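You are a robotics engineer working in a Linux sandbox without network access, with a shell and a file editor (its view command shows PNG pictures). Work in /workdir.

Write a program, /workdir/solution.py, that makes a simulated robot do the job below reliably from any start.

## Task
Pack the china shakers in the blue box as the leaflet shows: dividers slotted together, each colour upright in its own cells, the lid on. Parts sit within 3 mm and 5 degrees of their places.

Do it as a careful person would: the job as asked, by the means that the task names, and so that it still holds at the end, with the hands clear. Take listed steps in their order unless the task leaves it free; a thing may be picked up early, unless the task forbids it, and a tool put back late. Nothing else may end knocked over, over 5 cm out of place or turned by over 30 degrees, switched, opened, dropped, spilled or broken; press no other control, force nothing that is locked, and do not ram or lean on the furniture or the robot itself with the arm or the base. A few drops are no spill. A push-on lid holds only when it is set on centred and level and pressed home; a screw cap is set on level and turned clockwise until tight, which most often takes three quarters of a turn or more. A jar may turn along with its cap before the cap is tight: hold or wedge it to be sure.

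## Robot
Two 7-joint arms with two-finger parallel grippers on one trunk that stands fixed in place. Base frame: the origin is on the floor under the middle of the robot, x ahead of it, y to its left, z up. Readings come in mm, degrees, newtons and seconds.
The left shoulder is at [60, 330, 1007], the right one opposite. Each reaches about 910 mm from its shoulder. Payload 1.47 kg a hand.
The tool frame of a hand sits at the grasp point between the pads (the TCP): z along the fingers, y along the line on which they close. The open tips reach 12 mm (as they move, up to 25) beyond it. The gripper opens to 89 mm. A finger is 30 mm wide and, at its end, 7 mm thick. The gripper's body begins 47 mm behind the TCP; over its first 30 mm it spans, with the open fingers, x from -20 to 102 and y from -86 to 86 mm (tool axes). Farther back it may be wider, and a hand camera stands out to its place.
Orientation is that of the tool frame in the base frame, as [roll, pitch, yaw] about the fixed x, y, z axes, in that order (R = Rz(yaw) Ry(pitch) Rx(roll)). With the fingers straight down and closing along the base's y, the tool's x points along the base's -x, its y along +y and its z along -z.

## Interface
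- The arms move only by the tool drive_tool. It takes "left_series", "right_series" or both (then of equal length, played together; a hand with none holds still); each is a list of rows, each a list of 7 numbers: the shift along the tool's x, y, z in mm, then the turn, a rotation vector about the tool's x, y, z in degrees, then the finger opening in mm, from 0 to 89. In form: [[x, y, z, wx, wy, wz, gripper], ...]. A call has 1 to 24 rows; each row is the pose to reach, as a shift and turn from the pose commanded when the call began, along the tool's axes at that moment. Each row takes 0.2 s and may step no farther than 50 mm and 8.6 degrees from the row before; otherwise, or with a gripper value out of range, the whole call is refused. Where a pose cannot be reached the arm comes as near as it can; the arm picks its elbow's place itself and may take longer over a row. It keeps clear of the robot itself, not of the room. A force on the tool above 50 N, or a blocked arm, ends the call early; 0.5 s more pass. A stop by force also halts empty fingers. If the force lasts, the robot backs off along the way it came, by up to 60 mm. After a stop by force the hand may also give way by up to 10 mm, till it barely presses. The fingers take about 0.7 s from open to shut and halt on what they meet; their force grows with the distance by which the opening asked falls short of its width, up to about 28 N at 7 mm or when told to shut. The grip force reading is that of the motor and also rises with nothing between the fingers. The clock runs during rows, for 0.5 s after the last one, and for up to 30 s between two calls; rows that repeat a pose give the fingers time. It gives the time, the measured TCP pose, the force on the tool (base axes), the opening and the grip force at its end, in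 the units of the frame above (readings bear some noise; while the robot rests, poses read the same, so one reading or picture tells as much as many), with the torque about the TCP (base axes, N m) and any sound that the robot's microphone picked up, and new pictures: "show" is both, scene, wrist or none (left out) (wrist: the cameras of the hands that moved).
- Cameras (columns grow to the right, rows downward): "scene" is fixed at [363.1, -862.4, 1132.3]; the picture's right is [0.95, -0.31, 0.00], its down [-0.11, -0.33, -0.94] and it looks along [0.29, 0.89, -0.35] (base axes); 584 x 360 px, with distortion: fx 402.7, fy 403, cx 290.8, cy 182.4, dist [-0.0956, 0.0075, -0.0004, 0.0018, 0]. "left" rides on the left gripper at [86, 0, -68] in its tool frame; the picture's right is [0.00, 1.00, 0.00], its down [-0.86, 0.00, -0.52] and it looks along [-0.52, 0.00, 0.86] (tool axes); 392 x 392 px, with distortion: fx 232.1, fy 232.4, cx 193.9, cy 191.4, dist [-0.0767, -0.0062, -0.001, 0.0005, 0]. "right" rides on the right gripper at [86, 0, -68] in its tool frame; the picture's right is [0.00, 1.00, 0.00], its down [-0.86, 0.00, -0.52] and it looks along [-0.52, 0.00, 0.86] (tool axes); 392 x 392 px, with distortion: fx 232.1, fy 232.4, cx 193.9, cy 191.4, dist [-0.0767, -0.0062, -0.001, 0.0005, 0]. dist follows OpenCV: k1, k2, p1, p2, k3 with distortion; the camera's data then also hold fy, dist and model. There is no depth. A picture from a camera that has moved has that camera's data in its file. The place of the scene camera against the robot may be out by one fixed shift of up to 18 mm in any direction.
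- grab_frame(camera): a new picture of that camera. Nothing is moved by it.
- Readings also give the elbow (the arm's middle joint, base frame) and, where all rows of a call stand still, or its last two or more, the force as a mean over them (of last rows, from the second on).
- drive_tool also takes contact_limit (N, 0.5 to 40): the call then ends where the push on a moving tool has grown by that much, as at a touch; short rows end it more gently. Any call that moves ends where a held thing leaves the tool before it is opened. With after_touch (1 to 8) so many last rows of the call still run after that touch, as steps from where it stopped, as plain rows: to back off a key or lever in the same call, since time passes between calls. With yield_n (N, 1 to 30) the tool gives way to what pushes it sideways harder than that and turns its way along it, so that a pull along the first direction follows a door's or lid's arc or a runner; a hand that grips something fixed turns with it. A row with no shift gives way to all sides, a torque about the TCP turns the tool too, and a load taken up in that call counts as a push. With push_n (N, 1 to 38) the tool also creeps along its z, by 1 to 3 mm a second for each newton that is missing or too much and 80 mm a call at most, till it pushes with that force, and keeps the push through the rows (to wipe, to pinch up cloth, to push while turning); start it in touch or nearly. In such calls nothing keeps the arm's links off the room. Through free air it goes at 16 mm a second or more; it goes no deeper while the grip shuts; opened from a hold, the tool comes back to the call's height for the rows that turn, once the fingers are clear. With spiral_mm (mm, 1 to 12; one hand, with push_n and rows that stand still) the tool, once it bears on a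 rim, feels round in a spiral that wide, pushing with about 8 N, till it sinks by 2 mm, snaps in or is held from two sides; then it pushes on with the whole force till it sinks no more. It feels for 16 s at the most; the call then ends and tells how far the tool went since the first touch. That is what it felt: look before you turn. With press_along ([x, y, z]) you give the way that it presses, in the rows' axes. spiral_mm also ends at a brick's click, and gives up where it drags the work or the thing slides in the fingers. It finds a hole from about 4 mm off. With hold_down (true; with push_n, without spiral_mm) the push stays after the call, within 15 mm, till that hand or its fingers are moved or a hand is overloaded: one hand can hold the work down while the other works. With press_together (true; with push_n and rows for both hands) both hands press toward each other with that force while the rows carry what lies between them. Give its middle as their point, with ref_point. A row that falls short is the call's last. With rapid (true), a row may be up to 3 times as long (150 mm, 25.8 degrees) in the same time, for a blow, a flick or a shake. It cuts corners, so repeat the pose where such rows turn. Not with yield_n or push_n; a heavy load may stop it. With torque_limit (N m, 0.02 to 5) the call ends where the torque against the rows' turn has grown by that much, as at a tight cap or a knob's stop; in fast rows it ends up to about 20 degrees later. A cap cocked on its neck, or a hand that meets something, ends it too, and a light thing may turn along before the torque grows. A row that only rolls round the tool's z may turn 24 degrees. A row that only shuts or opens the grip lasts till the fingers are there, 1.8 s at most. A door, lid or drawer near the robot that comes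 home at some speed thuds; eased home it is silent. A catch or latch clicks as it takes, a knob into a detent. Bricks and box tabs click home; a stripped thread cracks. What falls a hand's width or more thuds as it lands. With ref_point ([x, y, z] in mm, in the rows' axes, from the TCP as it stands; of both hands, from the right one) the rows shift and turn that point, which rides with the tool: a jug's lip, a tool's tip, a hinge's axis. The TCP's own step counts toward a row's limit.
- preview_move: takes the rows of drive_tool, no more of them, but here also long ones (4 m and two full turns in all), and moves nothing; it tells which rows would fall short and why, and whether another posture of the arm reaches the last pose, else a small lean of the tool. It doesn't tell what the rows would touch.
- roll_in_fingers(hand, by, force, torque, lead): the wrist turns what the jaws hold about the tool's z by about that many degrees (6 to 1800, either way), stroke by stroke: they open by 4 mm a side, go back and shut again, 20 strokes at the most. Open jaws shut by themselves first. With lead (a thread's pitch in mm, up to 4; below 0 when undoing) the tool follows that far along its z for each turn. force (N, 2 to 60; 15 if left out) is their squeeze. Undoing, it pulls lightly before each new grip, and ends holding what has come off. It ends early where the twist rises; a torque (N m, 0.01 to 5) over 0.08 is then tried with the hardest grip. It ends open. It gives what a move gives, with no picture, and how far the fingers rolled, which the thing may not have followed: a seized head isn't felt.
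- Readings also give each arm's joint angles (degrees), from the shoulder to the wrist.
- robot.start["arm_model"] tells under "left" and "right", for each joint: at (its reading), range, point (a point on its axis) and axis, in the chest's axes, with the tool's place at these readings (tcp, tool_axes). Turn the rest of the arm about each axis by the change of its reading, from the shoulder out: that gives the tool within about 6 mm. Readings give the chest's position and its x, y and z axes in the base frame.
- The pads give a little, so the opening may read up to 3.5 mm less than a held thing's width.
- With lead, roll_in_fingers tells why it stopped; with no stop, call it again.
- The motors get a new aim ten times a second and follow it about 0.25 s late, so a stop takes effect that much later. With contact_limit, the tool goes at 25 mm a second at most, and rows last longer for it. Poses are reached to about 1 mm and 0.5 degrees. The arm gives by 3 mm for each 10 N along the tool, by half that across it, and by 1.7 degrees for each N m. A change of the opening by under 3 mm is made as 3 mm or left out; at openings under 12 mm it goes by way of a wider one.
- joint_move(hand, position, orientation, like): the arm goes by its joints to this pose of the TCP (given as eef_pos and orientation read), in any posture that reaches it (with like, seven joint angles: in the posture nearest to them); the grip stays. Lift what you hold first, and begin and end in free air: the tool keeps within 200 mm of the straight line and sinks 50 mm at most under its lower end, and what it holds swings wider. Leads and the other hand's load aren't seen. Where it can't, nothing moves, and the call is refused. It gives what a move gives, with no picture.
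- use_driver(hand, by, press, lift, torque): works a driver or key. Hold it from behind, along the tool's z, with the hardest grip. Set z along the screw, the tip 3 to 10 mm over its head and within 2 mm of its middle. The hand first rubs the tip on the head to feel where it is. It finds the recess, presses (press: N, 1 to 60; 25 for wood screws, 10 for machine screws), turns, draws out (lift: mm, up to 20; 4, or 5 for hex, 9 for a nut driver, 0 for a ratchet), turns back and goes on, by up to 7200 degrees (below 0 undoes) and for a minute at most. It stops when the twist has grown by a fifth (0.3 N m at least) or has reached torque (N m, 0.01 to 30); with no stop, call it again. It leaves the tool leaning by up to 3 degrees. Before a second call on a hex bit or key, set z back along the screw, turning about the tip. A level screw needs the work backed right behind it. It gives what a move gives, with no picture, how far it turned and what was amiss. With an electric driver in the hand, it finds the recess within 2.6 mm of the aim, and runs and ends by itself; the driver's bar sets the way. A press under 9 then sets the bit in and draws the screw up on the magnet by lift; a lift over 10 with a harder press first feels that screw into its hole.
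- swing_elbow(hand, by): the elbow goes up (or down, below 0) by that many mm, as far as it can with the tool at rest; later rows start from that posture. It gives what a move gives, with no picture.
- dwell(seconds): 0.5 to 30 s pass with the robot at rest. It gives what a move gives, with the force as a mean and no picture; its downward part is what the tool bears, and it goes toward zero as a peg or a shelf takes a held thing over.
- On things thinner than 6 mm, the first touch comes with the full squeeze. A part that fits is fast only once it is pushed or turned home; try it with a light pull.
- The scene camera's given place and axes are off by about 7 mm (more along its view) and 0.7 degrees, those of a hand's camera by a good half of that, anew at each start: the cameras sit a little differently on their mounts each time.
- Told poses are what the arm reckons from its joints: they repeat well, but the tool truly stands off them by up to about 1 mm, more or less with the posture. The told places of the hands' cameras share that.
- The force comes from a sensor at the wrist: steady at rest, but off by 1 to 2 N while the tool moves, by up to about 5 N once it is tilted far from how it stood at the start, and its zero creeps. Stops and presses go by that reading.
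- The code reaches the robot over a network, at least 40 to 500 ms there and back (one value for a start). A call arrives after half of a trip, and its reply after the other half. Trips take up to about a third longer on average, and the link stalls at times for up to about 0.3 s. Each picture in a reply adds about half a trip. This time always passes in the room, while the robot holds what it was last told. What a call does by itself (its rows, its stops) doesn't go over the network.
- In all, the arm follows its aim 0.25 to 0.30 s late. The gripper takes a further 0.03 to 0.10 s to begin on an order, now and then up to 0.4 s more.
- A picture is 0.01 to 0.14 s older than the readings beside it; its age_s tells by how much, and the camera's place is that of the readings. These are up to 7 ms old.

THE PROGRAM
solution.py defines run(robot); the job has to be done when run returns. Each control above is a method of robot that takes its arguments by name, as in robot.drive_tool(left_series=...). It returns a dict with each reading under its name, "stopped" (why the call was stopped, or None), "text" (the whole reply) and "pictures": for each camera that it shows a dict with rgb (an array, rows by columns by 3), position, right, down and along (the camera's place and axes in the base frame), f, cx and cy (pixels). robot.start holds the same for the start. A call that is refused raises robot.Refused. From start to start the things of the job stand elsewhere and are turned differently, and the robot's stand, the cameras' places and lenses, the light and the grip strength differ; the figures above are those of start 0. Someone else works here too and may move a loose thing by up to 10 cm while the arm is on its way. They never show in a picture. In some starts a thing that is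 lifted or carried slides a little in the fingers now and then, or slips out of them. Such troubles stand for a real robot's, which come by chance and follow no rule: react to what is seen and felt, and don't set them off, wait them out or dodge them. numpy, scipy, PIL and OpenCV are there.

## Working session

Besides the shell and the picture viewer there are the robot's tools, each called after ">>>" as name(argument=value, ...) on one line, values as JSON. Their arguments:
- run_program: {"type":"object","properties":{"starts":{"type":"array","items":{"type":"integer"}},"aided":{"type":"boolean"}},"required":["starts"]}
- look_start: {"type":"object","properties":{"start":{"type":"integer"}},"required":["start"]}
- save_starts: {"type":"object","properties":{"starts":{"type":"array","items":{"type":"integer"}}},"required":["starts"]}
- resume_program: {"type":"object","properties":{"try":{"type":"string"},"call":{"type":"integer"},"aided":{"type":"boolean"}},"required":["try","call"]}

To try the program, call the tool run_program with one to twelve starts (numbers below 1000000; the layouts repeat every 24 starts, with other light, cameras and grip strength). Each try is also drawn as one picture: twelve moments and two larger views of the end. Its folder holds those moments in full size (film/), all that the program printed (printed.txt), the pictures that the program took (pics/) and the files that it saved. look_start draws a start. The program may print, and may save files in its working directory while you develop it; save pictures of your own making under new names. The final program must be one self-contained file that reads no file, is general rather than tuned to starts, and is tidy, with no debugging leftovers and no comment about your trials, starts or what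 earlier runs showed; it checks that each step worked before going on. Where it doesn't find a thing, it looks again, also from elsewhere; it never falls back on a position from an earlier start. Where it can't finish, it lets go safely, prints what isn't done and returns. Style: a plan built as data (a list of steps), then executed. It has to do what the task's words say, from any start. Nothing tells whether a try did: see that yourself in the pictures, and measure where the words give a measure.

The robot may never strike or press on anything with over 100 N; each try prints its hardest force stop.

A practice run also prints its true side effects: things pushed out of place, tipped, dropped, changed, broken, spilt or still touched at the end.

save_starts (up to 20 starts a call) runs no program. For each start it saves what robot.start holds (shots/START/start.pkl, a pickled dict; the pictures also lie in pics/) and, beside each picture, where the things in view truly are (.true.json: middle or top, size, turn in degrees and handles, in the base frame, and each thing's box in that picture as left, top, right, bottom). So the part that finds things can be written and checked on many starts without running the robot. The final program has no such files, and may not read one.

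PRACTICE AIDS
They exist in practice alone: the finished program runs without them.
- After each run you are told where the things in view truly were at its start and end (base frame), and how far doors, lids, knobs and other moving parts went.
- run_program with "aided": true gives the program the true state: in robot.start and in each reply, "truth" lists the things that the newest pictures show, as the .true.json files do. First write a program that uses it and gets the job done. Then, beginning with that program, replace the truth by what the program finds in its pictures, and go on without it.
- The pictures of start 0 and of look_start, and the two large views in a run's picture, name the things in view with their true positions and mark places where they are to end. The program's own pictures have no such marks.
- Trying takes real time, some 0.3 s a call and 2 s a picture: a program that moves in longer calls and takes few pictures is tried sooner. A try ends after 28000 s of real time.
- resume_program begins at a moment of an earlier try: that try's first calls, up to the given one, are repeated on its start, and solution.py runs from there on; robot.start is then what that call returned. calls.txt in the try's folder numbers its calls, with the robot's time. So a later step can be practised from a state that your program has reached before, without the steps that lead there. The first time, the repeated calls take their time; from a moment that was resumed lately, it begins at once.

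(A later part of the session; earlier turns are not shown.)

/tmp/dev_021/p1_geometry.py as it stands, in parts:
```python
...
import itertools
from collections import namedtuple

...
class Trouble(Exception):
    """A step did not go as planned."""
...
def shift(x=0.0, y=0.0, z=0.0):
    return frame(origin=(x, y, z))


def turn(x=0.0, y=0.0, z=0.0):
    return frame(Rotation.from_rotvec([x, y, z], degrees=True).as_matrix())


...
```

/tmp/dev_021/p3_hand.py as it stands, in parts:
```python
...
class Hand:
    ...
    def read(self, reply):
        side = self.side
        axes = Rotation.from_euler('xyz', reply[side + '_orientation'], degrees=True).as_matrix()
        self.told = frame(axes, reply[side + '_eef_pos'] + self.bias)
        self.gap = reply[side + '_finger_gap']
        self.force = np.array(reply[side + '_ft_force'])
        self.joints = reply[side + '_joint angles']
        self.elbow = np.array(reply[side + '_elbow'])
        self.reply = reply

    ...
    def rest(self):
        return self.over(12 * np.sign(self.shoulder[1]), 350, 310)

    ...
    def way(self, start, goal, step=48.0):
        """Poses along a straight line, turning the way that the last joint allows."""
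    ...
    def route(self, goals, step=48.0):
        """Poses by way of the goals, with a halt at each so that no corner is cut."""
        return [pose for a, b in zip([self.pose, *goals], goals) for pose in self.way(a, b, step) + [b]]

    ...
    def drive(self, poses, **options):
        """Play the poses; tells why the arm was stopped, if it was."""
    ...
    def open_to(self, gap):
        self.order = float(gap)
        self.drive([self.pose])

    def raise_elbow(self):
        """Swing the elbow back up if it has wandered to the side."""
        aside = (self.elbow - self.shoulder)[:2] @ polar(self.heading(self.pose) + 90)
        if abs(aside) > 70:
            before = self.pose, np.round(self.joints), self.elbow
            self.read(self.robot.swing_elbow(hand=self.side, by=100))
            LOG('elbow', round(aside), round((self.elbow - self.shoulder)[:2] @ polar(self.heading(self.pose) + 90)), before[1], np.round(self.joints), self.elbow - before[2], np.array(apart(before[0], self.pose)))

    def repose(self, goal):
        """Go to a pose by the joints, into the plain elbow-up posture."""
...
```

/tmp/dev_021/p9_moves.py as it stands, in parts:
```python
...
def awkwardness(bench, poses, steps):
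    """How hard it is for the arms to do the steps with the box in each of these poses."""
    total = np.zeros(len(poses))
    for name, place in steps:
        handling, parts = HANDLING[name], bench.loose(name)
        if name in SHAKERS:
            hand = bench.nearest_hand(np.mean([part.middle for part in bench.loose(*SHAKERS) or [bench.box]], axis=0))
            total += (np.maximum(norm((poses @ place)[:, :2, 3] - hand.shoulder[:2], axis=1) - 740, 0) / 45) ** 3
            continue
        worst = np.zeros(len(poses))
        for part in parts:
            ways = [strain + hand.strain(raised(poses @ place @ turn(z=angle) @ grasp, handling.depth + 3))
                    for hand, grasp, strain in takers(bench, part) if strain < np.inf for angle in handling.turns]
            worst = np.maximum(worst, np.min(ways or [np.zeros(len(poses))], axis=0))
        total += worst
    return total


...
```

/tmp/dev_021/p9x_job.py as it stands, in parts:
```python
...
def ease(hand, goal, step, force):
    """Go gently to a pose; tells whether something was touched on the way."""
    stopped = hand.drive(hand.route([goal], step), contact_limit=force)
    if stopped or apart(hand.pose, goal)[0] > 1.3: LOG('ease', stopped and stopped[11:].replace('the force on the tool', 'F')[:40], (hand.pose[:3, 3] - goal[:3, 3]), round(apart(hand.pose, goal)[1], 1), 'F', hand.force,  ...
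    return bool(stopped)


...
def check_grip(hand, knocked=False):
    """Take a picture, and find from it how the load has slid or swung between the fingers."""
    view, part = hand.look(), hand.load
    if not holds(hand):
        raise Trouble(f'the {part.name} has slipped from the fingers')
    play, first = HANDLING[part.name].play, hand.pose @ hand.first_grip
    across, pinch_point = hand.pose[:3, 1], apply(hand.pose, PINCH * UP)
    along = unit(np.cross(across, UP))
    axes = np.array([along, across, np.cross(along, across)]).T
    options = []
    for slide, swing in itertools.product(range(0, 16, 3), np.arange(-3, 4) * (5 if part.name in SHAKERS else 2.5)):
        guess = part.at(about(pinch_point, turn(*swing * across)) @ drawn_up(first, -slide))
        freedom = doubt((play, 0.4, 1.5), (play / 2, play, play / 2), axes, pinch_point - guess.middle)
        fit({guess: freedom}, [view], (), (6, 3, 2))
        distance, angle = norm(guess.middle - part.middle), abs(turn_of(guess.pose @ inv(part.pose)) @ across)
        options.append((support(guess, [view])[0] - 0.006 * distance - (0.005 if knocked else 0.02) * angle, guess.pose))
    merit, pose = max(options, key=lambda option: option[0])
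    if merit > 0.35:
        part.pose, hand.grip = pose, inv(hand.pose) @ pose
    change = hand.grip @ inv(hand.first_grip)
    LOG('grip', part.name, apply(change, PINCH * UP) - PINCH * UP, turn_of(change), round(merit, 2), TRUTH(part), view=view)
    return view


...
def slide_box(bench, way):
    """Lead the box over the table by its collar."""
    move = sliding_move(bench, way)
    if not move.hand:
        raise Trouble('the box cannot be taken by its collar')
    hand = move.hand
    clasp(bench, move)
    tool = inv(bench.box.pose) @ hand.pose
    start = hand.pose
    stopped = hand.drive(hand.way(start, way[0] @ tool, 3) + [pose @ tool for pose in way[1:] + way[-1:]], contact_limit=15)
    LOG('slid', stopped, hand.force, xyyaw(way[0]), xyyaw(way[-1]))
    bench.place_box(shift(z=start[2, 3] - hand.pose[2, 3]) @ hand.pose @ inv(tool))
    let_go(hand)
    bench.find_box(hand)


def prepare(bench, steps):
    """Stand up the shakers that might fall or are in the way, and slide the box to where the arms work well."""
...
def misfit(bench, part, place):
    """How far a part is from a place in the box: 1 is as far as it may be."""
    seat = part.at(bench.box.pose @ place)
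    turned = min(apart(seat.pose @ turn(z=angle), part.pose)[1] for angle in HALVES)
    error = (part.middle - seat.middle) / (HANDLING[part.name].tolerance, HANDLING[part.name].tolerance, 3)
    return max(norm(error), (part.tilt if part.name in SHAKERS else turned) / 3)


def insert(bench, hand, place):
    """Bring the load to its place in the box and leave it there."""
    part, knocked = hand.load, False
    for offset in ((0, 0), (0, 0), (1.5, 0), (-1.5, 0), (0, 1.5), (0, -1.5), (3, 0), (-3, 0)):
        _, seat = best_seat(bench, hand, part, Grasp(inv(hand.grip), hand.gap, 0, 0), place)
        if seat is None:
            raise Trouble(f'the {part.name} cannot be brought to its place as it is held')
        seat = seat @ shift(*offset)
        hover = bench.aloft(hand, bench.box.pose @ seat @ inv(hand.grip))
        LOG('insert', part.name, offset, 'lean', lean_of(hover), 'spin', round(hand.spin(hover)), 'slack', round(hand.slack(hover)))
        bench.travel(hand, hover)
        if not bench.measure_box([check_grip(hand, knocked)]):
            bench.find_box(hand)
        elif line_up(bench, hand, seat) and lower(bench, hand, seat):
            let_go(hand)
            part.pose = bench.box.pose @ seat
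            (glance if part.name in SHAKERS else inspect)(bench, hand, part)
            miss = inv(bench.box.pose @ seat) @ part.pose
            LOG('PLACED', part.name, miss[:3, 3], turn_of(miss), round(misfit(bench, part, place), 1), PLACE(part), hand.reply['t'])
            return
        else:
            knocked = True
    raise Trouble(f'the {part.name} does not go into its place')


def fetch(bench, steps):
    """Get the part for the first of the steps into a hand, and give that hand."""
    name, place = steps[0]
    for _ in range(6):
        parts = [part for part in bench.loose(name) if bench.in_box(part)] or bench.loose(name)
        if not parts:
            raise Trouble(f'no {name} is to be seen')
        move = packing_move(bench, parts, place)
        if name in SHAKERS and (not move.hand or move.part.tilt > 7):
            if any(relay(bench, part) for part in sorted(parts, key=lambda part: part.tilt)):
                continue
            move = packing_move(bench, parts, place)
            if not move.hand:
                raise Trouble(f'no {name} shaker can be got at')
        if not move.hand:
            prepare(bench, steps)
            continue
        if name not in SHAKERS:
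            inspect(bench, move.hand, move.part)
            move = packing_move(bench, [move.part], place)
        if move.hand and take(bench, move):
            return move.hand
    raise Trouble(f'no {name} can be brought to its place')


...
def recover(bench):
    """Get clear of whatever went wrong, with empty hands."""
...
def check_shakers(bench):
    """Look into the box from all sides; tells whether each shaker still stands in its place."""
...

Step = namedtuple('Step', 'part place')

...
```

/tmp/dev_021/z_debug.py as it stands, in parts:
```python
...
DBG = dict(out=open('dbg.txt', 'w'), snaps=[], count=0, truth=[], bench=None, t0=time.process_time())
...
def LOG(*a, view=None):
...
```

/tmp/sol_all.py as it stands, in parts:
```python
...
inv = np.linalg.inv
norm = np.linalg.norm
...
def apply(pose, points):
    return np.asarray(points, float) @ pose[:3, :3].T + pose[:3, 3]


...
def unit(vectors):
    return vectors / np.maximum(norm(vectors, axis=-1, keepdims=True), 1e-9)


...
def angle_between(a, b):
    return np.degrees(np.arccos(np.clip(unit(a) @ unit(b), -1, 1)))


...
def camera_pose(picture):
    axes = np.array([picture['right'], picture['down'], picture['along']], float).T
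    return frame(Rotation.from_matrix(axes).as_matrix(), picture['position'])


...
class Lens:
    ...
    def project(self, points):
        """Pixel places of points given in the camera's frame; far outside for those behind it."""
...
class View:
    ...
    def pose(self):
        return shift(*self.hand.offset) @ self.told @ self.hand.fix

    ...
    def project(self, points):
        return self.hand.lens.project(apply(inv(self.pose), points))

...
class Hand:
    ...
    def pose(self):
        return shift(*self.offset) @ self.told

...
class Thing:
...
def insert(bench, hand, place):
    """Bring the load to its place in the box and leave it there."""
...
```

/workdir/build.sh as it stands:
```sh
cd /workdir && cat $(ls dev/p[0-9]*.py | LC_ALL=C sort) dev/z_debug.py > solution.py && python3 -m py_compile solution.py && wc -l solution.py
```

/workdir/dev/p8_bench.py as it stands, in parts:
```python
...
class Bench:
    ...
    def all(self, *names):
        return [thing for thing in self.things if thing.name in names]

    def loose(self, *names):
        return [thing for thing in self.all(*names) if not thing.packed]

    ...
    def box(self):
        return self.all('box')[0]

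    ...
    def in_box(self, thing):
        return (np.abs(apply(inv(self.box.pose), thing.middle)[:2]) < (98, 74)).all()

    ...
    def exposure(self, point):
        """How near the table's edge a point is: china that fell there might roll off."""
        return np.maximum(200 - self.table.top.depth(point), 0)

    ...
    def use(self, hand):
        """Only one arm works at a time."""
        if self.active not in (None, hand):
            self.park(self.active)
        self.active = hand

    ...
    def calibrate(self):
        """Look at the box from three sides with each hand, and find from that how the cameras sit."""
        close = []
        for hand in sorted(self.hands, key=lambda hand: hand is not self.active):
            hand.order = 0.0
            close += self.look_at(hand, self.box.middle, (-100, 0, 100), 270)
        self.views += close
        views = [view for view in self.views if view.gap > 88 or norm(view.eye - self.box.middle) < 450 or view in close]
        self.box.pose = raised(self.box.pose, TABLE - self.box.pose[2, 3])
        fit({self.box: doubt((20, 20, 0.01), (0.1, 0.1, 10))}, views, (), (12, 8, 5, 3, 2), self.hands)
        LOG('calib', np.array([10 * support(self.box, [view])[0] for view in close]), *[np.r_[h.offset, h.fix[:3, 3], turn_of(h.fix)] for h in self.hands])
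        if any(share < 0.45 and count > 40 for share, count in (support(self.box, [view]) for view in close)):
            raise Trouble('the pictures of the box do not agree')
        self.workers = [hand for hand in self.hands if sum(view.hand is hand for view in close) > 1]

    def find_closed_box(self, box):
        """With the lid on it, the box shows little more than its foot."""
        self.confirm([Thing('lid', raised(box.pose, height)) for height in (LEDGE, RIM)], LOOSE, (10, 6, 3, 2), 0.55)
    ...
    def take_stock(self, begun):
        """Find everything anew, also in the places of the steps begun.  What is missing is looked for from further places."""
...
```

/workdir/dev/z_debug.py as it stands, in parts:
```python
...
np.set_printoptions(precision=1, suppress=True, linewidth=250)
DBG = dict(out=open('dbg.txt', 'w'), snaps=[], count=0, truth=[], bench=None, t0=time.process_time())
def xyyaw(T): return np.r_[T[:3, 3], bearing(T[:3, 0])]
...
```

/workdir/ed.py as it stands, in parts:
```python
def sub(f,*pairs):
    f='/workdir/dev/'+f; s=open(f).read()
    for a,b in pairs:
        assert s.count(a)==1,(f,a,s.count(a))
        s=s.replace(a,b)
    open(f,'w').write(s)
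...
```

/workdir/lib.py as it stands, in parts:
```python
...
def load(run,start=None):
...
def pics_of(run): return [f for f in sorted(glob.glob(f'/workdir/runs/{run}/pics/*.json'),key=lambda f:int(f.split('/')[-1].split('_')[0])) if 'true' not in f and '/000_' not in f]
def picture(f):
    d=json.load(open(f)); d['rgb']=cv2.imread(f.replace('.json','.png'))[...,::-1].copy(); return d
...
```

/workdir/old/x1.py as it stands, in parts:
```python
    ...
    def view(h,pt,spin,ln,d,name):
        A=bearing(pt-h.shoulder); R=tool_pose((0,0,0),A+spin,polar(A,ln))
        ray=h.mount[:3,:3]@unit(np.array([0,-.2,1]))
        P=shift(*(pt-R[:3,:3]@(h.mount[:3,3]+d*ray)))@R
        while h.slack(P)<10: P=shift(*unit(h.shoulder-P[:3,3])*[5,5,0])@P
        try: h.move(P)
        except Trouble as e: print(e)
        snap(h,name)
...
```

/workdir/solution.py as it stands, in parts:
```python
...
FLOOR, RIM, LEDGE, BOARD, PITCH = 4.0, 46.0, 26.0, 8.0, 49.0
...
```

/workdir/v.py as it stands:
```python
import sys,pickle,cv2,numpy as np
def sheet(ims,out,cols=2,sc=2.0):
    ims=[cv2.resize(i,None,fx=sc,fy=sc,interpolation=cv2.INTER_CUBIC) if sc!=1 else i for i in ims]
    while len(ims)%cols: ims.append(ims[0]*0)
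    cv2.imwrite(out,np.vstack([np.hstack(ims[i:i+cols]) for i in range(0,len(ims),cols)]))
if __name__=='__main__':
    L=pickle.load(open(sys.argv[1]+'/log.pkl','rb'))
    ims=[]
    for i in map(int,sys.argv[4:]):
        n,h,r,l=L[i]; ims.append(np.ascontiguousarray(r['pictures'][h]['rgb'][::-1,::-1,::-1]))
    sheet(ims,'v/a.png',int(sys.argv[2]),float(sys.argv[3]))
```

```bash
cd /workdir; for f in runs/*/dbg.txt; do awk '/^clasp/{c=$3; n=NR} /held thing left the tool/&&/TROUBLE/{print FILENAME, c, NR-n}' $f; done | sed 's/runs.//; s/.dbg.txt//' | tr '\n' ';'; echo; grep -n -B12 -A22 "^SLIP" runs/018_start65/dbg.txt | cut -c1-170
```

```text
014_start55 red 5;014_start55 blue 5;016_start61 short 6;016_start61 black 6;017_start74 red 6;017_start74 short 6;018_start60 green 6;018_start62 yellow 6;018_start62 yellow 6;018_start66 red 6;018_start68 blue 7;018_start68 blue 7;019_start33 black 7;020_start27 white 7;020_start60 white 6;020_start60 long 6;020_start60 black 6;020_start62 black 6;020_start68 blue 7;021_start29 white 7;021_start30 black 8;021_start30 blue 7;
357-check black 0.3 
358-#200 see green [614.1 44.4 775.9] 0 0.92 371 true[-0.1 -0.4 -0.9] t0
359-check green 0.48 TRUE[-1.5 -0.6 0.] t0
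360-#201 see lid [775.5 470.1 779.6] 3 0.91 816 
361-clasp left lid [775.5 470.1 779.6] 3 lean [6.4 11.5] spin 46 cost 17.5 1086.2
362-#202 see lid [775.5 470. 779.6] 3 0.97 266 
363-ease None [0.4 -1.1 -0.7] 0.3 F [-0.2 0.9 -0.3] gap 27.9
364-#203 see lid [775.5 469.9 779.6] 3 0.95 248 
365-ease None [0.3 1.3 0.6] 0.3 F [0.1 0.3 -0.3] gap 27.9
366-#204 see lid [775.4 469.9 779.7] 3 0.87 217 
367-shut 14.1 12 [-0.5 0.2 0.2] [-0.1 0.2 0.1] F [0.2 0.6 -0.2]
368-#205 grip lid [-3.8 0. 14.3] [0.2 0.1 0.1] 0.87 
369:SLIP None 14.1
370-ease row 3 (left hand): F changed by as much [-0. 0. 14.8] 0.0 F [0.3 0.4 0.6] gap 14.1
371-#206 see lid [774.5 469.9 779.5] 3 0.91 871 
372-clasp left lid [774.5 469.9 779.5] 3 lean [6.4 11.5] spin 46 cost 17.5 1117.3
373-#207 see lid [774.6 469.7 779.6] 3 0.96 265 
374-#208 see lid [774.5 469.6 779.6] 3 0.94 248 
375-#209 see lid [774.5 469.8 779.7] 3 0.87 217 
376-shut 14.1 12 [-0.6 -0.3 -0.1] [-0. 0.2 -0.2] F [0.1 0.5 -0.1]
377-#210 grip lid [0.1 -0. 0.2] [0.1 0. -0.1] 0.87 
378-insert lid (0, 0) lean [15.7 0.8] spin 29 slack 150
379-#211 grip lid [0. -0. 0.2] [0.1 -0. -0.] 0.98 
380-#212 measure_box [0.1 0.1 0.2 0.] 0.89 226 true[-0.1 -1.1 -0.4] t0 y0.2
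381-#213 grip lid [0.1 -0. 0.2] [0.1 -0.2 -0.] 0.98 
382-#214 measure_box [-0.2 -0.1 0.4 0.1] 0.86 227 true[0.1 -1. -0.8] t0 y0.1
383-miss [-0.7 0.2 0.3] [-0.3 -0. 0.] 
384-#215 grip lid [0.1 -0.1 0.1] [0.1 -0.2 -0.] 0.97 
385-#216 measure_box [0. -0.2 -0. -0.1] 0.88 227 true[0.1 -0.8 -0.8] t0 y0.2
386-miss [0.4 -0. -0.6] [0.3 0.1 0.] 
387-ease row 8 (left hand): F changed by as much [0.1 -0.2 10.6] 0.1 F [-0.1 0.6 0.1] gap 14.1
388-touched 0.58
389-ease row 17 (left hand): F changed by as much [0.7 -0.9 38.6] 0.7 F [-0.5 1. 1.] gap 14.1
390-pressed -0.42 [-0.5 1. 1.] [-0.27, -0.22, -0.06]
391-#217 see lid [612.7 67. 800.] 0 0.96 799 
```

```bash
cd /workdir; for r in 016_start61 017_start74 020_start60; do echo == $r; awk '/^clasp/{c=$3; n=NR} /held thing left the tool/&&/TROUBLE/&&(c=="short"||c=="long"){s=NR} {L[NR]=$0} END{for(i=s-7;i<s+12;i++) print L[i]}' runs/$r/dbg.txt | cut -c1-150; done
```

```text
== 016_start61
#22 see short divider [552.3 380.7 767.3] 0 0.84 350 true[0.7 0.3 0.7] t0 y0.4
clasp left short divider [552.3 380.7 767.3] 0 lean [-0.2 -0.] spin -85 cost 11.4 251.6
#23 see short divider [551.5 380.8 767.5] 0 0.78 102 true[1.5 0.2 0.5] t0 y0.5
#24 see short divider [551.5 380.6 768.1] 0 0.72 108 true[1.5 0.4 -0.1] t0 y0.5
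#25 see short divider [551.6 380.4 768.3] 0 0.75 112 true[1.4 0.6 -0.3] t0 y0.5
shut 2.9 3 [0.1 0.7 -0.3] [-0.1 -0.2 -0.2] F [-0.2 -0.3 0.1]
#26 grip short divider [-0.2 -0.1 2.8] [0. 0.2 0.1] 0.83 true[1.9 0.4 2.3] t0 y-0.4
TROUBLE the left hand did not arrive (stopped in row 6 (left hand): the held thing left the tool; the commanded pose is now the measured one)
stock 22 13 {} 320.5
#27 see short divider [552.4 382. 767.1] 1 0.83 350 true[0.6 1. 0.9] t0 y0.5
clasp left short divider [552.4 382. 767.1] 1 lean [-0.6 0.5] spin -86 cost 11.5 362.4
#28 see short divider [552. 381.8 767.3] 1 0.83 102 true[1. 1.2 0.7] t0 y0.6
#29 see short divider [551.9 381.9 767.6] 1 0.81 109 true[1.1 1.1 0.4] t0 y0.5
#30 see short divider [551.8 381.9 767.7] 1 0.73 116 true[1.2 1.1 0.3] t0 y0.5
shut 2.9 3 [0. -0.4 -0.] [0.3 0.2 -0.] F [0.2 -0.2 -0.3]
#31 grip short divider [-0.4 -0.1 2.7] [0. 0.3 0.1] 0.81 true[1.8 0.2 2.5] t1 y-0.3
insert short divider (0, 0) lean [-0.4 0.] spin 11 slack 121
#32 grip short divider [-0.4 -0.1 2.6] [-0. 0.3 0.1] 0.9 true[1.6 0.1 2.5] t0 y-0.2
#33 measure_box [-0.5 0.1 0.2 0.] 1.0 207 true[1. 0.2 -0.4] t0 y-0.3
== 017_start74
#42 see short divider [204.7 624.8 768.8] 0 0.85 442 true[-0.7 0.2 -0.8] t0 y0.4
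clasp left short divider [204.7 624.8 768.8] 0 lean [-0.2 -0.] spin 68 cost 8.3 609.1
#43 see short divider [204.7 624.7 768.6] 0 0.73 102 true[-0.7 0.3 -0.6] t0 y0.4
#44 see short divider [204.5 625. 768.5] 0 0.81 102 true[-0.5 0. -0.5] t0 y0.4
#45 see short divider [204.4 625. 768.5] 0 0.75 110 true[-0.4 0. -0.5] t0 y0.4
shut 2.7 3 [-0.3 0.4 0.1] [-0.3 0.1 0.] F [-0.1 -0.2 -0.3]
#46 grip short divider [0.3 -0. 0.3] [-0. -2.3 0.2] 0.77 true[-0.7 0.3 -0.2] t0 y-0.4
TROUBLE the left hand did not arrive (stopped in row 5 (left hand): the held thing left the tool; the commanded pose is now the measured one)
elbow -70 -46 [-10. -21. 40. 124. 15. 68. -112.] [3. -18. 29. 124. 10. 67. -108.] [12. 21. 4.8] [0.3 0.]
elbow -132 -35 [-38. -37. 42. 137. 33. 56. -26.] [-3. -27. 13. 138. 9. 49. -8.] [3.9 98.9 25.9] [0.2 0.6]
stock 22 24 {} 747.8
elbow -96 -81 [29. -31. -32. 127. -16. 80. 16.] [24. -29. -28. 127. -13. 79. 13.] [1.1 15.1 4.1] [0.5 0.1]
elbow 117 60 [-31. -45. -31. 157. -26. 58. -69.] [-46. -40. -17. 158. -14. 54. -78.] [47.2 -32.2 16.] [0.6 0.1]
elbow -72 -45 [-84. -41. 20. 157. 16. 55. 77.] [-77. -40. 13. 158. 10. 54. 81.] [-24.9 10. 4.2] [0.3 0.1]
#47 see short divider [204.4 624.4 768.1] 0 0.84 350 true[-1.4 0.6 -0.1] t0 y0.4
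clasp left short divider [204.4 624.4 768.1] 0 lean [-0.3 -0.] spin 68 cost 8.4 822.9
#48 see short divider [204.2 624.1 768.2] 0 0.75 102 true[-1.2 0.9 -0.2] t0 y0.4
#49 see short divider [204.2 624.3 768.3] 0 0.8 102 true[-1.2 0.7 -0.3] t0 y0.4
#50 see short divider [204. 624.4 768.3] 0 0.77 100 true[-1. 0.6 -0.3] t0 y0.4
== 020_start60
#70 see long divider [764. -169.3 768.2] 1 0.83 452 true[1. -0.7 -0.2] t0 y0.0
clasp right long divider [764. -169.3 768.2] 1 lean [0.1 8.7] spin 77 cost 17.3 978.5
#71 see long divider [764.4 -168.2 768.1] 1 0.79 139 true[0.6 -1.8 -0.1] t0 y0.1
#72 see long divider [764.5 -168.2 768.3] 1 0.69 134 true[0.5 -1.8 -0.3] t0 y0.1
#73 see long divider [764.5 -168.1 768.6] 0 0.68 100 true[0.5 -1.9 -0.6] t0 y0.1
shut 2.8 3 [0.3 -0.2 -1.2] [0.2 0.1 -0.] F [-0.5 0.5 0.8]
#74 grip long divider [-0.8 0.2 -0.5] [0. -2.3 0.] 0.69 true[-0. -1. -1.8] t0 y0.2
TROUBLE the right hand did not arrive (stopped in row 6 (right hand): the held thing left the tool; the commanded pose is now the measured one)
stock 22 13 {} 1047.0
box_way [599.4 110.8 739.7 -89.] [] []
#75 see long divider [764. -167.4 768.1] 0 0.79 437 true[1. -0.6 -0.1] t0 y0.1
clasp right long divider [764. -167.4 768.1] 0 lean [-0.1 7.8] spin 77 cost 17.8 1087.2
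#76 see long divider [764.1 -167.5 768.1] 0 0.8 139 true[0.9 -0.5 -0.1] t0 y0.2
#77 see long divider [764.3 -167.2 768.3] 0 0.74 133 true[0.7 -0.8 -0.3] t0 y0.1
#78 see long divider [764.3 -167.3 768.5] 1 0.78 103 true[0.7 -0.7 -0.5] t0 y0.1
shut 2.8 3 [0.4 -0.3 -0.3] [0.2 -0.3 0.2] F [-0.6 -0.1 0.8]
#79 grip long divider [-0.2 0.1 -0.3] [0. -0.4 -0.] 0.75 true[0.4 -0.7 -0.6] t0 y-0.0
insert long divider (0, 0) lean [-0.1 8.7] spin 53 slack 13
#80 grip long divider [-0.1 0.2 -0.3] [0. -0.3 0.1] 0.8 true[0.9 -1.1 -1.1] t1 y0.2
```

```bash
cd /workdir; export OMP_NUM_THREADS=1 OPENBLAS_NUM_THREADS=1; ls v | head -30; cat > /tmp/l1.py <<'E'
import sys; sys.path.insert(0,'/workdir')
from lib import *
best=[]
for run in ['021_start61','021_start28','021_start29','021_start30','021_start31','021_start32','021_start34','020_start24','020_start26']:
    S=pickle.load(open(f'/workdir/runs/{run}/snaps.pkl','rb')); P=pics_of(run)
    lf=[Thing(n,p) for n,p,_,_ in S[0]['things'] if n=='leaflet'][0]
    c=apply(lf.pose,(0,150,0))
    for f in P:
        d=json.load(open(f)); e=np.array(d['position']); r=c-e
        if angle_between(r,np.array(d['along']))<25: best.append((norm(r)/max(abs(unit(r)@lf.pose[:3,2]),.1)**.5,f,lf))
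best.sort(key=lambda b:b[0]); ims=[]
for dist,f,lf in best[:2]:
    p=picture(f); print(dist,f); L=Lens(p); X,Y=np.meshgrid(np.arange(-212,212,.5),np.arange(306,0,-.5))
    uv=L.project(apply(inv(camera_pose(p))@lf.pose,np.dstack([X,Y,0*X]))).astype(np.float32)
    ims.append(cv2.remap(p['rgb'][...,::-1].copy(),uv,None,cv2.INTER_CUBIC))
sheet(ims,'v/a.png',2,1)
E
python3 /tmp/l1.py; ls runs | head -20
```

```text
a.png
b.png
g0.png
g1.png
320.07109778431897 /workdir/runs/020_start26/pics/050_left.json
406.0133825795355 /workdir/runs/020_start26/pics/032_left.json
002_start1
004_start0
005_start0
006_start13
007_start13
008_start0
008_start11
008_start2
009_start12
009_start2
010_start24
010_start25
010_start26
010_start27
010_start28
010_start29
010_start30
010_start31
010_start32
010_start33
```

View /workdir/v/a.png

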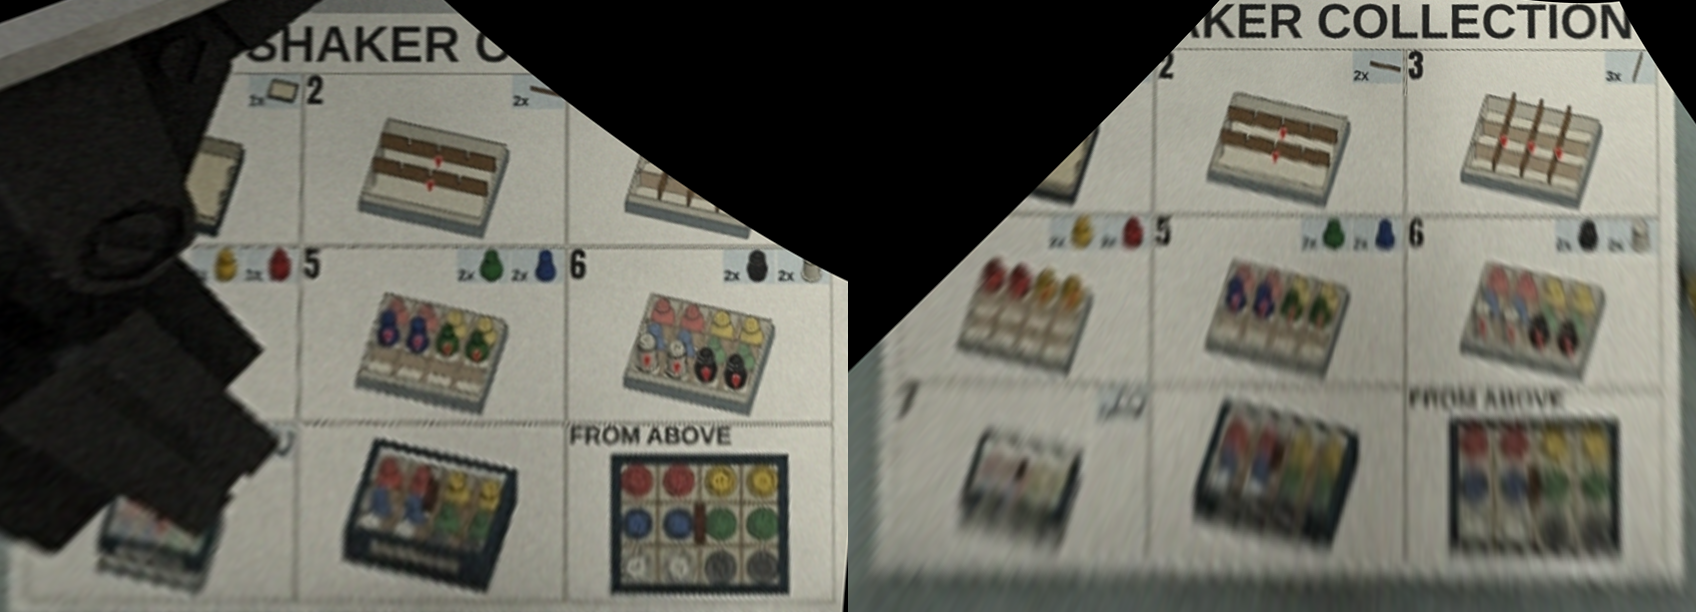

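```bash
cd /workdir; python3 - <<'E'
from ed import *
s=open('dev/p9x_job.py').read()
i=s.index("Step = namedtuple(")
s=s[:i]+'''# A step of the leaflet, the part that it adds, and that part's place in the box.
Step = namedtuple('Step', 'number part place')

ROWS = (('red', 'red', 'yellow', 'yellow'),
        ('blue', 'blue', 'green', 'green'),
        ('white', 'white', 'black', 'black'))
PLAN = [*(Step(2, 'long divider', shift(0, y * PITCH, FLOOR)) for y in (0.5, -0.5)),
        *(Step(3, 'short divider', shift(x * PITCH, 0, FLOOR) @ turn(z=90)) for x in (-1, 0, 1)),
        *(Step(4 + row, colour, shift((column - 1.5) * PITCH, (1 - row) * PITCH, FLOOR))
          for row, colours in enumerate(ROWS) for column, colour in enumerate(colours)),
        Step(7, 'lid', shift(z=LEDGE))]
MAX_ROUNDS, MAX_FAILURES = 70, 6


def turn_to_come(bench, step):
    """The leaflet's order; within a step, parts far from the table's edge go first and so clear a way for the rest."""
    ranks = [-1 if bench.in_box(part) else bench.exposure(part.middle) for part in bench.loose(step.part)]
    return step.number, min(ranks, default=np.inf)


def steps_left(bench):
    """Tick off the steps whose part is in its place, and give the others in their order."""
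    def open_steps():
        return [step for step in PLAN if not any(thing.packed is step for thing in bench.things)]

    for step in open_steps():
        for part in bench.loose(step.part):
            if misfit(bench, part, step.place) < 1:
                part.packed = step
                break
    return sorted(open_steps(), key=lambda step: turn_to_come(bench, step))


def do_next_step(bench, steps):
    step = steps[0]
    if len(steps) == len(PLAN):
        prepare(bench, steps)
    if step.part != 'lid' or any(map(bench.in_box, bench.all('lid'))) or check_shakers(bench):
        insert(bench, fetch(bench, steps), step.place)
    if step.part == 'lid' and DBG.pop('force', 0): raise Trouble('forced')  # dbg


def get_ready(bench):
    for hand in sorted(bench.hands, key=lambda hand: abs(hand.pose[1, 3])):
        hand.order = 0.0
        hand.repose(hand.rest)
        hand.open_to(0)


def start_over(bench, begun):
    recover(bench)
    bench.take_stock(begun)


def stand_clear(bench):
    recover(bench)
    bench.use(None)


def run(robot):
    """Work through the plan.  After any trouble the hands get clear and everything is found anew."""
    def attempt(action, *arguments):
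        try:
            action(bench, *arguments)
        except (Trouble, robot.Refused) as trouble:
            LOG('TROUBLE', trouble)
            print(f'Setback: {trouble}.')
            failures[len(steps)] += 1
            return False
        return True

    bench, steps, begun, failures, sure = Bench(robot), PLAN, [], Counter(), False
    attempt(get_ready)
    for _ in range(MAX_ROUNDS):
        sure = sure or attempt(start_over, begun)
        if sure:
            steps = steps_left(bench)
        if not steps or failures[len(steps)] > MAX_FAILURES:
            break
        if sure:
            begun = steps[:1]
            sure = attempt(do_next_step, steps)
    if not attempt(stand_clear):
        attempt(stand_clear)
    print('Not done: ' + ', '.join(step.part for step in steps) if steps else 'The box is packed and closed.')
'''
open('dev/p9x_job.py','w').write(s)
sub('p9x_job.py',("    name, place = steps[0]\n","    _, name, place = steps[0]\n"),
("""    stopped = hand.drive(hand.route([goal], step), contact_limit=force)
    if stopped or apart""","""    stopped = hand.drive(hand.route([goal], step), contact_limit=force)
    if stopped or apart"""),
("    change = hand.grip @ inv(hand.first_grip)\n","    change = hand.grip @ inv(hand.first_grip)  # dbg\n"),
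("    stopped = hand.drive(hand.way(start, way[0] @ tool, 3) + [pose @ tool for pose in way[1:] + way[-1:]], contact_limit=15)\n    LOG('slid', stopped,","    hand.drive(hand.way(start, way[0] @ tool, 3) + [pose @ tool for pose in way[1:] + way[-1:]], contact_limit=15)\n    LOG('slid', hand.reply['stopped'],"),
("            miss = inv(bench.box.pose @ seat) @ part.pose\n","            miss = inv(bench.box.pose @ seat) @ part.pose  # dbg\n"))
sub('p9_moves.py',("    for name, place in steps:","    for _, name, place in steps:"))
sub('p3_hand.py',("            before = self.pose, np.round(self.joints), self.elbow\n",""),
("        self.force = np.array(reply[side + '_ft_force'])\n        self.joints = reply[side + '_joint angles']\n","        self.force = np.array(reply[side + '_ft_force'])  # dbg\n"))
s=open('dev/p3_hand.py').read(); s=''.join(l for l in s.splitlines(True) if "LOG('elbow'" not in l); open('dev/p3_hand.py','w').write(s)
sub('p1_geometry.py',("from collections import namedtuple","from collections import Counter, namedtuple"))
sub('p8_bench.py',("""        self.workers = [hand for hand in self.hands if sum(view.hand is hand for view in close) > 1]
""","""        self.workers = [hand for hand in self.hands if sum(view.hand is hand for view in close) > 1]
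        if not self.workers:
            raise Trouble('the box is out of reach')
"""))
sub('z_debug.py',("t0=time.process_time())","t0=time.process_time(), force=1)"))
E
cat > final.py <<'E'
import glob
src=''.join(open(f).read() for f in sorted(glob.glob('/workdir/dev/p[0-9]*.py')))
out=''.join(l for l in src.splitlines(True) if 'LOG(' not in l and not l.rstrip().endswith('# dbg'))
import sys
open(sys.argv[1] if len(sys.argv)>1 else '/workdir/solution.py','w').write(out)
E
python3 final.py /tmp/final.py; python3 -m py_compile /tmp/final.py; python3 -m pyflakes /tmp/final.py 2>&1 | head; awk 'length>120' /tmp/final.py | wc -l; wc -l /tmp/final.py; awk 'length>120{print FILENAME":"FNR": "length}' dev/p*.py | wc -l
```

```text
python3.13: No module named pyflakes
38
2138 /tmp/final.py
46
```

```bash
cd /workdir; awk 'length>120 && !/LOG\(/{print FILENAME":"FNR": "$0}' dev/p*.py; cat > unused.py <<'E'
import ast,sys,re,collections
src=open(sys.argv[1]).read(); T=ast.parse(src)
loads=collections.Counter()
for n in ast.walk(T):
    if isinstance(n,ast.Name) and isinstance(n.ctx,ast.Load): loads[n.id]+=1
    if isinstance(n,ast.Attribute) and isinstance(n.ctx,ast.Load): loads[n.attr]+=1
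for n in ast.walk(T):
    if isinstance(n,(ast.FunctionDef,ast.ClassDef)) and not loads[n.name] and not n.name.startswith('__'): print('def',n.name)
    if isinstance(n,ast.Attribute) and isinstance(n.ctx,ast.Store) and not loads[n.attr]: print('attr',n.attr)
    if isinstance(n,ast.alias) and not loads[(n.asname or n.name)]: print('import',n.name)
    if isinstance(n,ast.FunctionDef):
        L={m.id for m in ast.walk(n) if isinstance(m,ast.Name) and isinstance(m.ctx,ast.Load)}
        for m in ast.walk(n):
            if isinstance(m,ast.Name) and isinstance(m.ctx,ast.Store) and m.id not in L and m.id!='_': print('local',n.name,m.id)
        for a in n.args.args:
            if a.arg not in L and a.arg!='self': print('arg',n.name,a.arg)
for n in T.body:
    if isinstance(n,ast.Assign):
        for m in ast.walk(n):
            if isinstance(m,ast.Name) and isinstance(m.ctx,ast.Store) and not loads[m.id]: print('const',m.id)
import builtins
defined={n.id for n in ast.walk(T) if isinstance(n,ast.Name) and isinstance(n.ctx,ast.Store)}|{n.name for n in ast.walk(T) if isinstance(n,(ast.FunctionDef,ast.ClassDef))}|{n.arg for n in ast.walk(T) if isinstance(n,ast.arg)}|{(n.asname or n.name) for n in ast.walk(T) if isinstance(n,ast.alias)}|{n.name for n in ast.walk(T) if isinstance(n,ast.ExceptHandler)}|set(dir(builtins))
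print('undefined',{n.id for n in ast.walk(T) if isinstance(n,ast.Name)}-defined)
E
python3 unused.py /tmp/final.py
```

```text
dev/p1_geometry.py:213:             sight = unit(np.stack([far * np.cos(ring - towards) - r, np.full(len(ring), eye[2] - z), far * np.sin(ring - towards)], 1))
dev/p1_geometry.py:230:         return np.array([(r * np.cos(a), r * np.sin(a), z) for z, r in zip(heights, self.width_at(heights)) for a in ring])
dev/p2_view.py:50:     return (norm((colours - shade)[..., 1:] * (1, 0.6), axis=-1) < width) & (np.abs(colours - shade)[..., 0] < 15 * width)
dev/p3_hand.py:40:         return np.array([(level[0][i], level[1][j], level[2]) for i in (0, 1) for j in (0, 1) for level in (low, high)], float)
dev/p3_hand.py:152:         return np.where(own_side & (slack > -5) & (slack < ARM_SPAN - 230) & (spin < MAX_SPIN) & (lean < MAX_LEAN), cost, np.inf)
dev/p3_hand.py:222:             raise Trouble(f'the {self.side} hand did not arrive ({stopped or f"{distance:.0f} mm, {angle:.0f} degrees off"})')
dev/p5_fit.py:91:         shares = [view.tone(tone, grid[rows, :, 1] + depth * normals[rows, None]) for depth in (-2.5, -1.5, 1, 2, max(glaze, 2))]
dev/p5_fit.py:93:         scores[rows] *= (0.15 + 0.85 * inner) * (np.where(sign * lighter[rows] > 0, 1, unlike) if sign else 1 - 0.6 * outer)
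dev/p5_fit.py:98:     exact = offsets[best] - sheen + 0.25 * np.clip((after - before) / np.maximum(2 * peak - before - after, 1e-6), -1, 1)
dev/p5_fit.py:141:     return lever.T @ block_diag(*[axes @ np.diag(np.array(sizes, float) ** -2) @ axes.T for sizes in (shifts, turns)]) @ lever
dev/p5_fit.py:201:     guesses = [thing.at(shift(*offset) @ thing.pose) for offset in [(0, 0)] + [polar(angle, 4) for angle in range(0, 360, 60)]]
dev/p5_fit.py:204:     thing.pose = max(guesses, key=lambda guess: support(guess, views, others)[0] - 0.008 * norm(guess.middle - thing.middle)).pose
dev/p7_find.py:34:         layers = [self.mean(height, lambda view, pixels: [view.tone(name, pixels) for name in names]) for height in LAYERS]
dev/p7_find.py:50:                 score += band.weight * cv2.filter2D(band.plan, -1, kernel / kernel.sum(), borderType=cv2.BORDER_CONSTANT)
dev/p7_find.py:53:         return [shift(*self.xy[spot], TABLE) @ turn(z=best_yaws[spot]) for spot in peaks(best, count, spacing / self.step)]
dev/p7_find.py:68:     pattern = [Band(cream, 1, (101, 77), (91, 67)), Band(cream, -1, (115, 91), (104, 80)), Band(navy, 1, (108, 84), (101, 77))]
dev/p7_find.py:132:                 guesses.append(Thing(name, shift(*np.r_[plan.xy[spot], TABLE] + offsets[scores[k].argmax()]) @ poses[k]))
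dev/p8_bench.py:7: COUNTS = {'box': 1, 'leaflet': 1, 'board': 2, 'lid': 1, 'short divider': 3, 'long divider': 2, **dict.fromkeys(SHAKERS, 2)}
dev/p8_bench.py:43:         depths = [(PLANK.high[0, :2] - np.abs(apply(inv(board.pose), points)[..., :2])).min(-1) for board in self.all('board')]
dev/p8_bench.py:50:         return [thing for thing in self.standing if thing.name in HANDLING and thing is not self.box and self.in_box(thing)]
dev/p8_bench.py:91:                 if hand.strain(pose) == np.inf or hand.slack(pose) < least_slack or self.clearance(self.bulk(hand, pose), most=8) < 5:
dev/p8_bench.py:173:         """Pictures tell distances poorly: bring a fallen shaker along the line of sight to the table, and fit it there."""
dev/p8_bench.py:209:         views = [view for view in self.views if view.gap > 88 or norm(view.eye - self.box.middle) < 450 or view in close]
dev/p8_bench.py:238:         self.confirm([guess for name in DIVIDERS if self.missing(name) for guess in divider_guesses(plan, name)], LEVEL, (3, 2), 0.5)
dev/p8_bench.py:258:             thing.pose = shift(*thing.middle) @ turn(z=bearing(axis)) @ turn(y=angle_between(UP, axis)) @ shift(*-thing.shape.middle)
dev/p8_bench.py:268:         """Find everything anew, also in the places of the steps begun.  What is missing is looked for from further places."""
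dev/p9_moves.py:31:     return [pinch((0, 0, 56), lean, depth, 2 * shape.width_at(shape.band), 7, cost) for lean, depth, cost in deep + shallow]
dev/p9_moves.py:50:     return [pinch((x, 0, 26), lean, 12 - abs(lean) / 3, 3, 5.5, abs(x - along[0]) / 6) for x in along for lean in range(-24, 25, 8)]
dev/p9_moves.py:71:             **{name: Handling(head_grasps(shape), ROUND, 0, PINCH, 0.05, 49, RIM - FLOOR, 0, 2.3) for name, shape in SHAKERS.items()}}
dev/p9_moves.py:135:     """Level places with so much room around them, and their costs: the nearer to things or to the table's edge, the more."""
dev/p9_moves.py:194:         then = standing_move(bench, lying, spots[k:k + 1], np.zeros(1), best.cost - first.cost) if first.hand else NO_MOVE
dev/p9_moves.py:215:     return [(hand, grasp.pose, min(hand.strain(hand.leant(part.pose @ turn(z=angle) @ grasp.pose, give)) for angle, give in options))
dev/p9_moves.py:246:         return np.array([box.at(pose).distance(points).min() for points in skins] + [bench.table.top.depth(apply(pose, feet)).min() + 10])
dev/p9_moves.py:268:             cost = costs[k] + sum((2 + 3 * (thing.tilt < 25)) if thing.name in SHAKERS and thing not in stuck else np.inf
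dev/p9_moves.py:286:             if cost < best.cost and all(bench.clearance(hand.skin(pose, 3), [bench.box] + bench.contents()) > 2 for pose in poses[::5]):
dev/p9x_job.py:61:         options.append((support(guess, [view])[0] - 0.006 * distance - (0.005 if knocked else 0.02) * angle, guess.pose))
dev/p9x_job.py:158:     """Move a shaker to where it is easier to take, upright if that can be done in one go; tells whether there is a way."""
dev/p9x_job.py:195:         shakers = [part for part in bench.loose(*SHAKERS) if (part in in_way or bench.unsteady(part)) and part not in stuck]
arg spot_poses bench
def run
local add count
undefined set()
```

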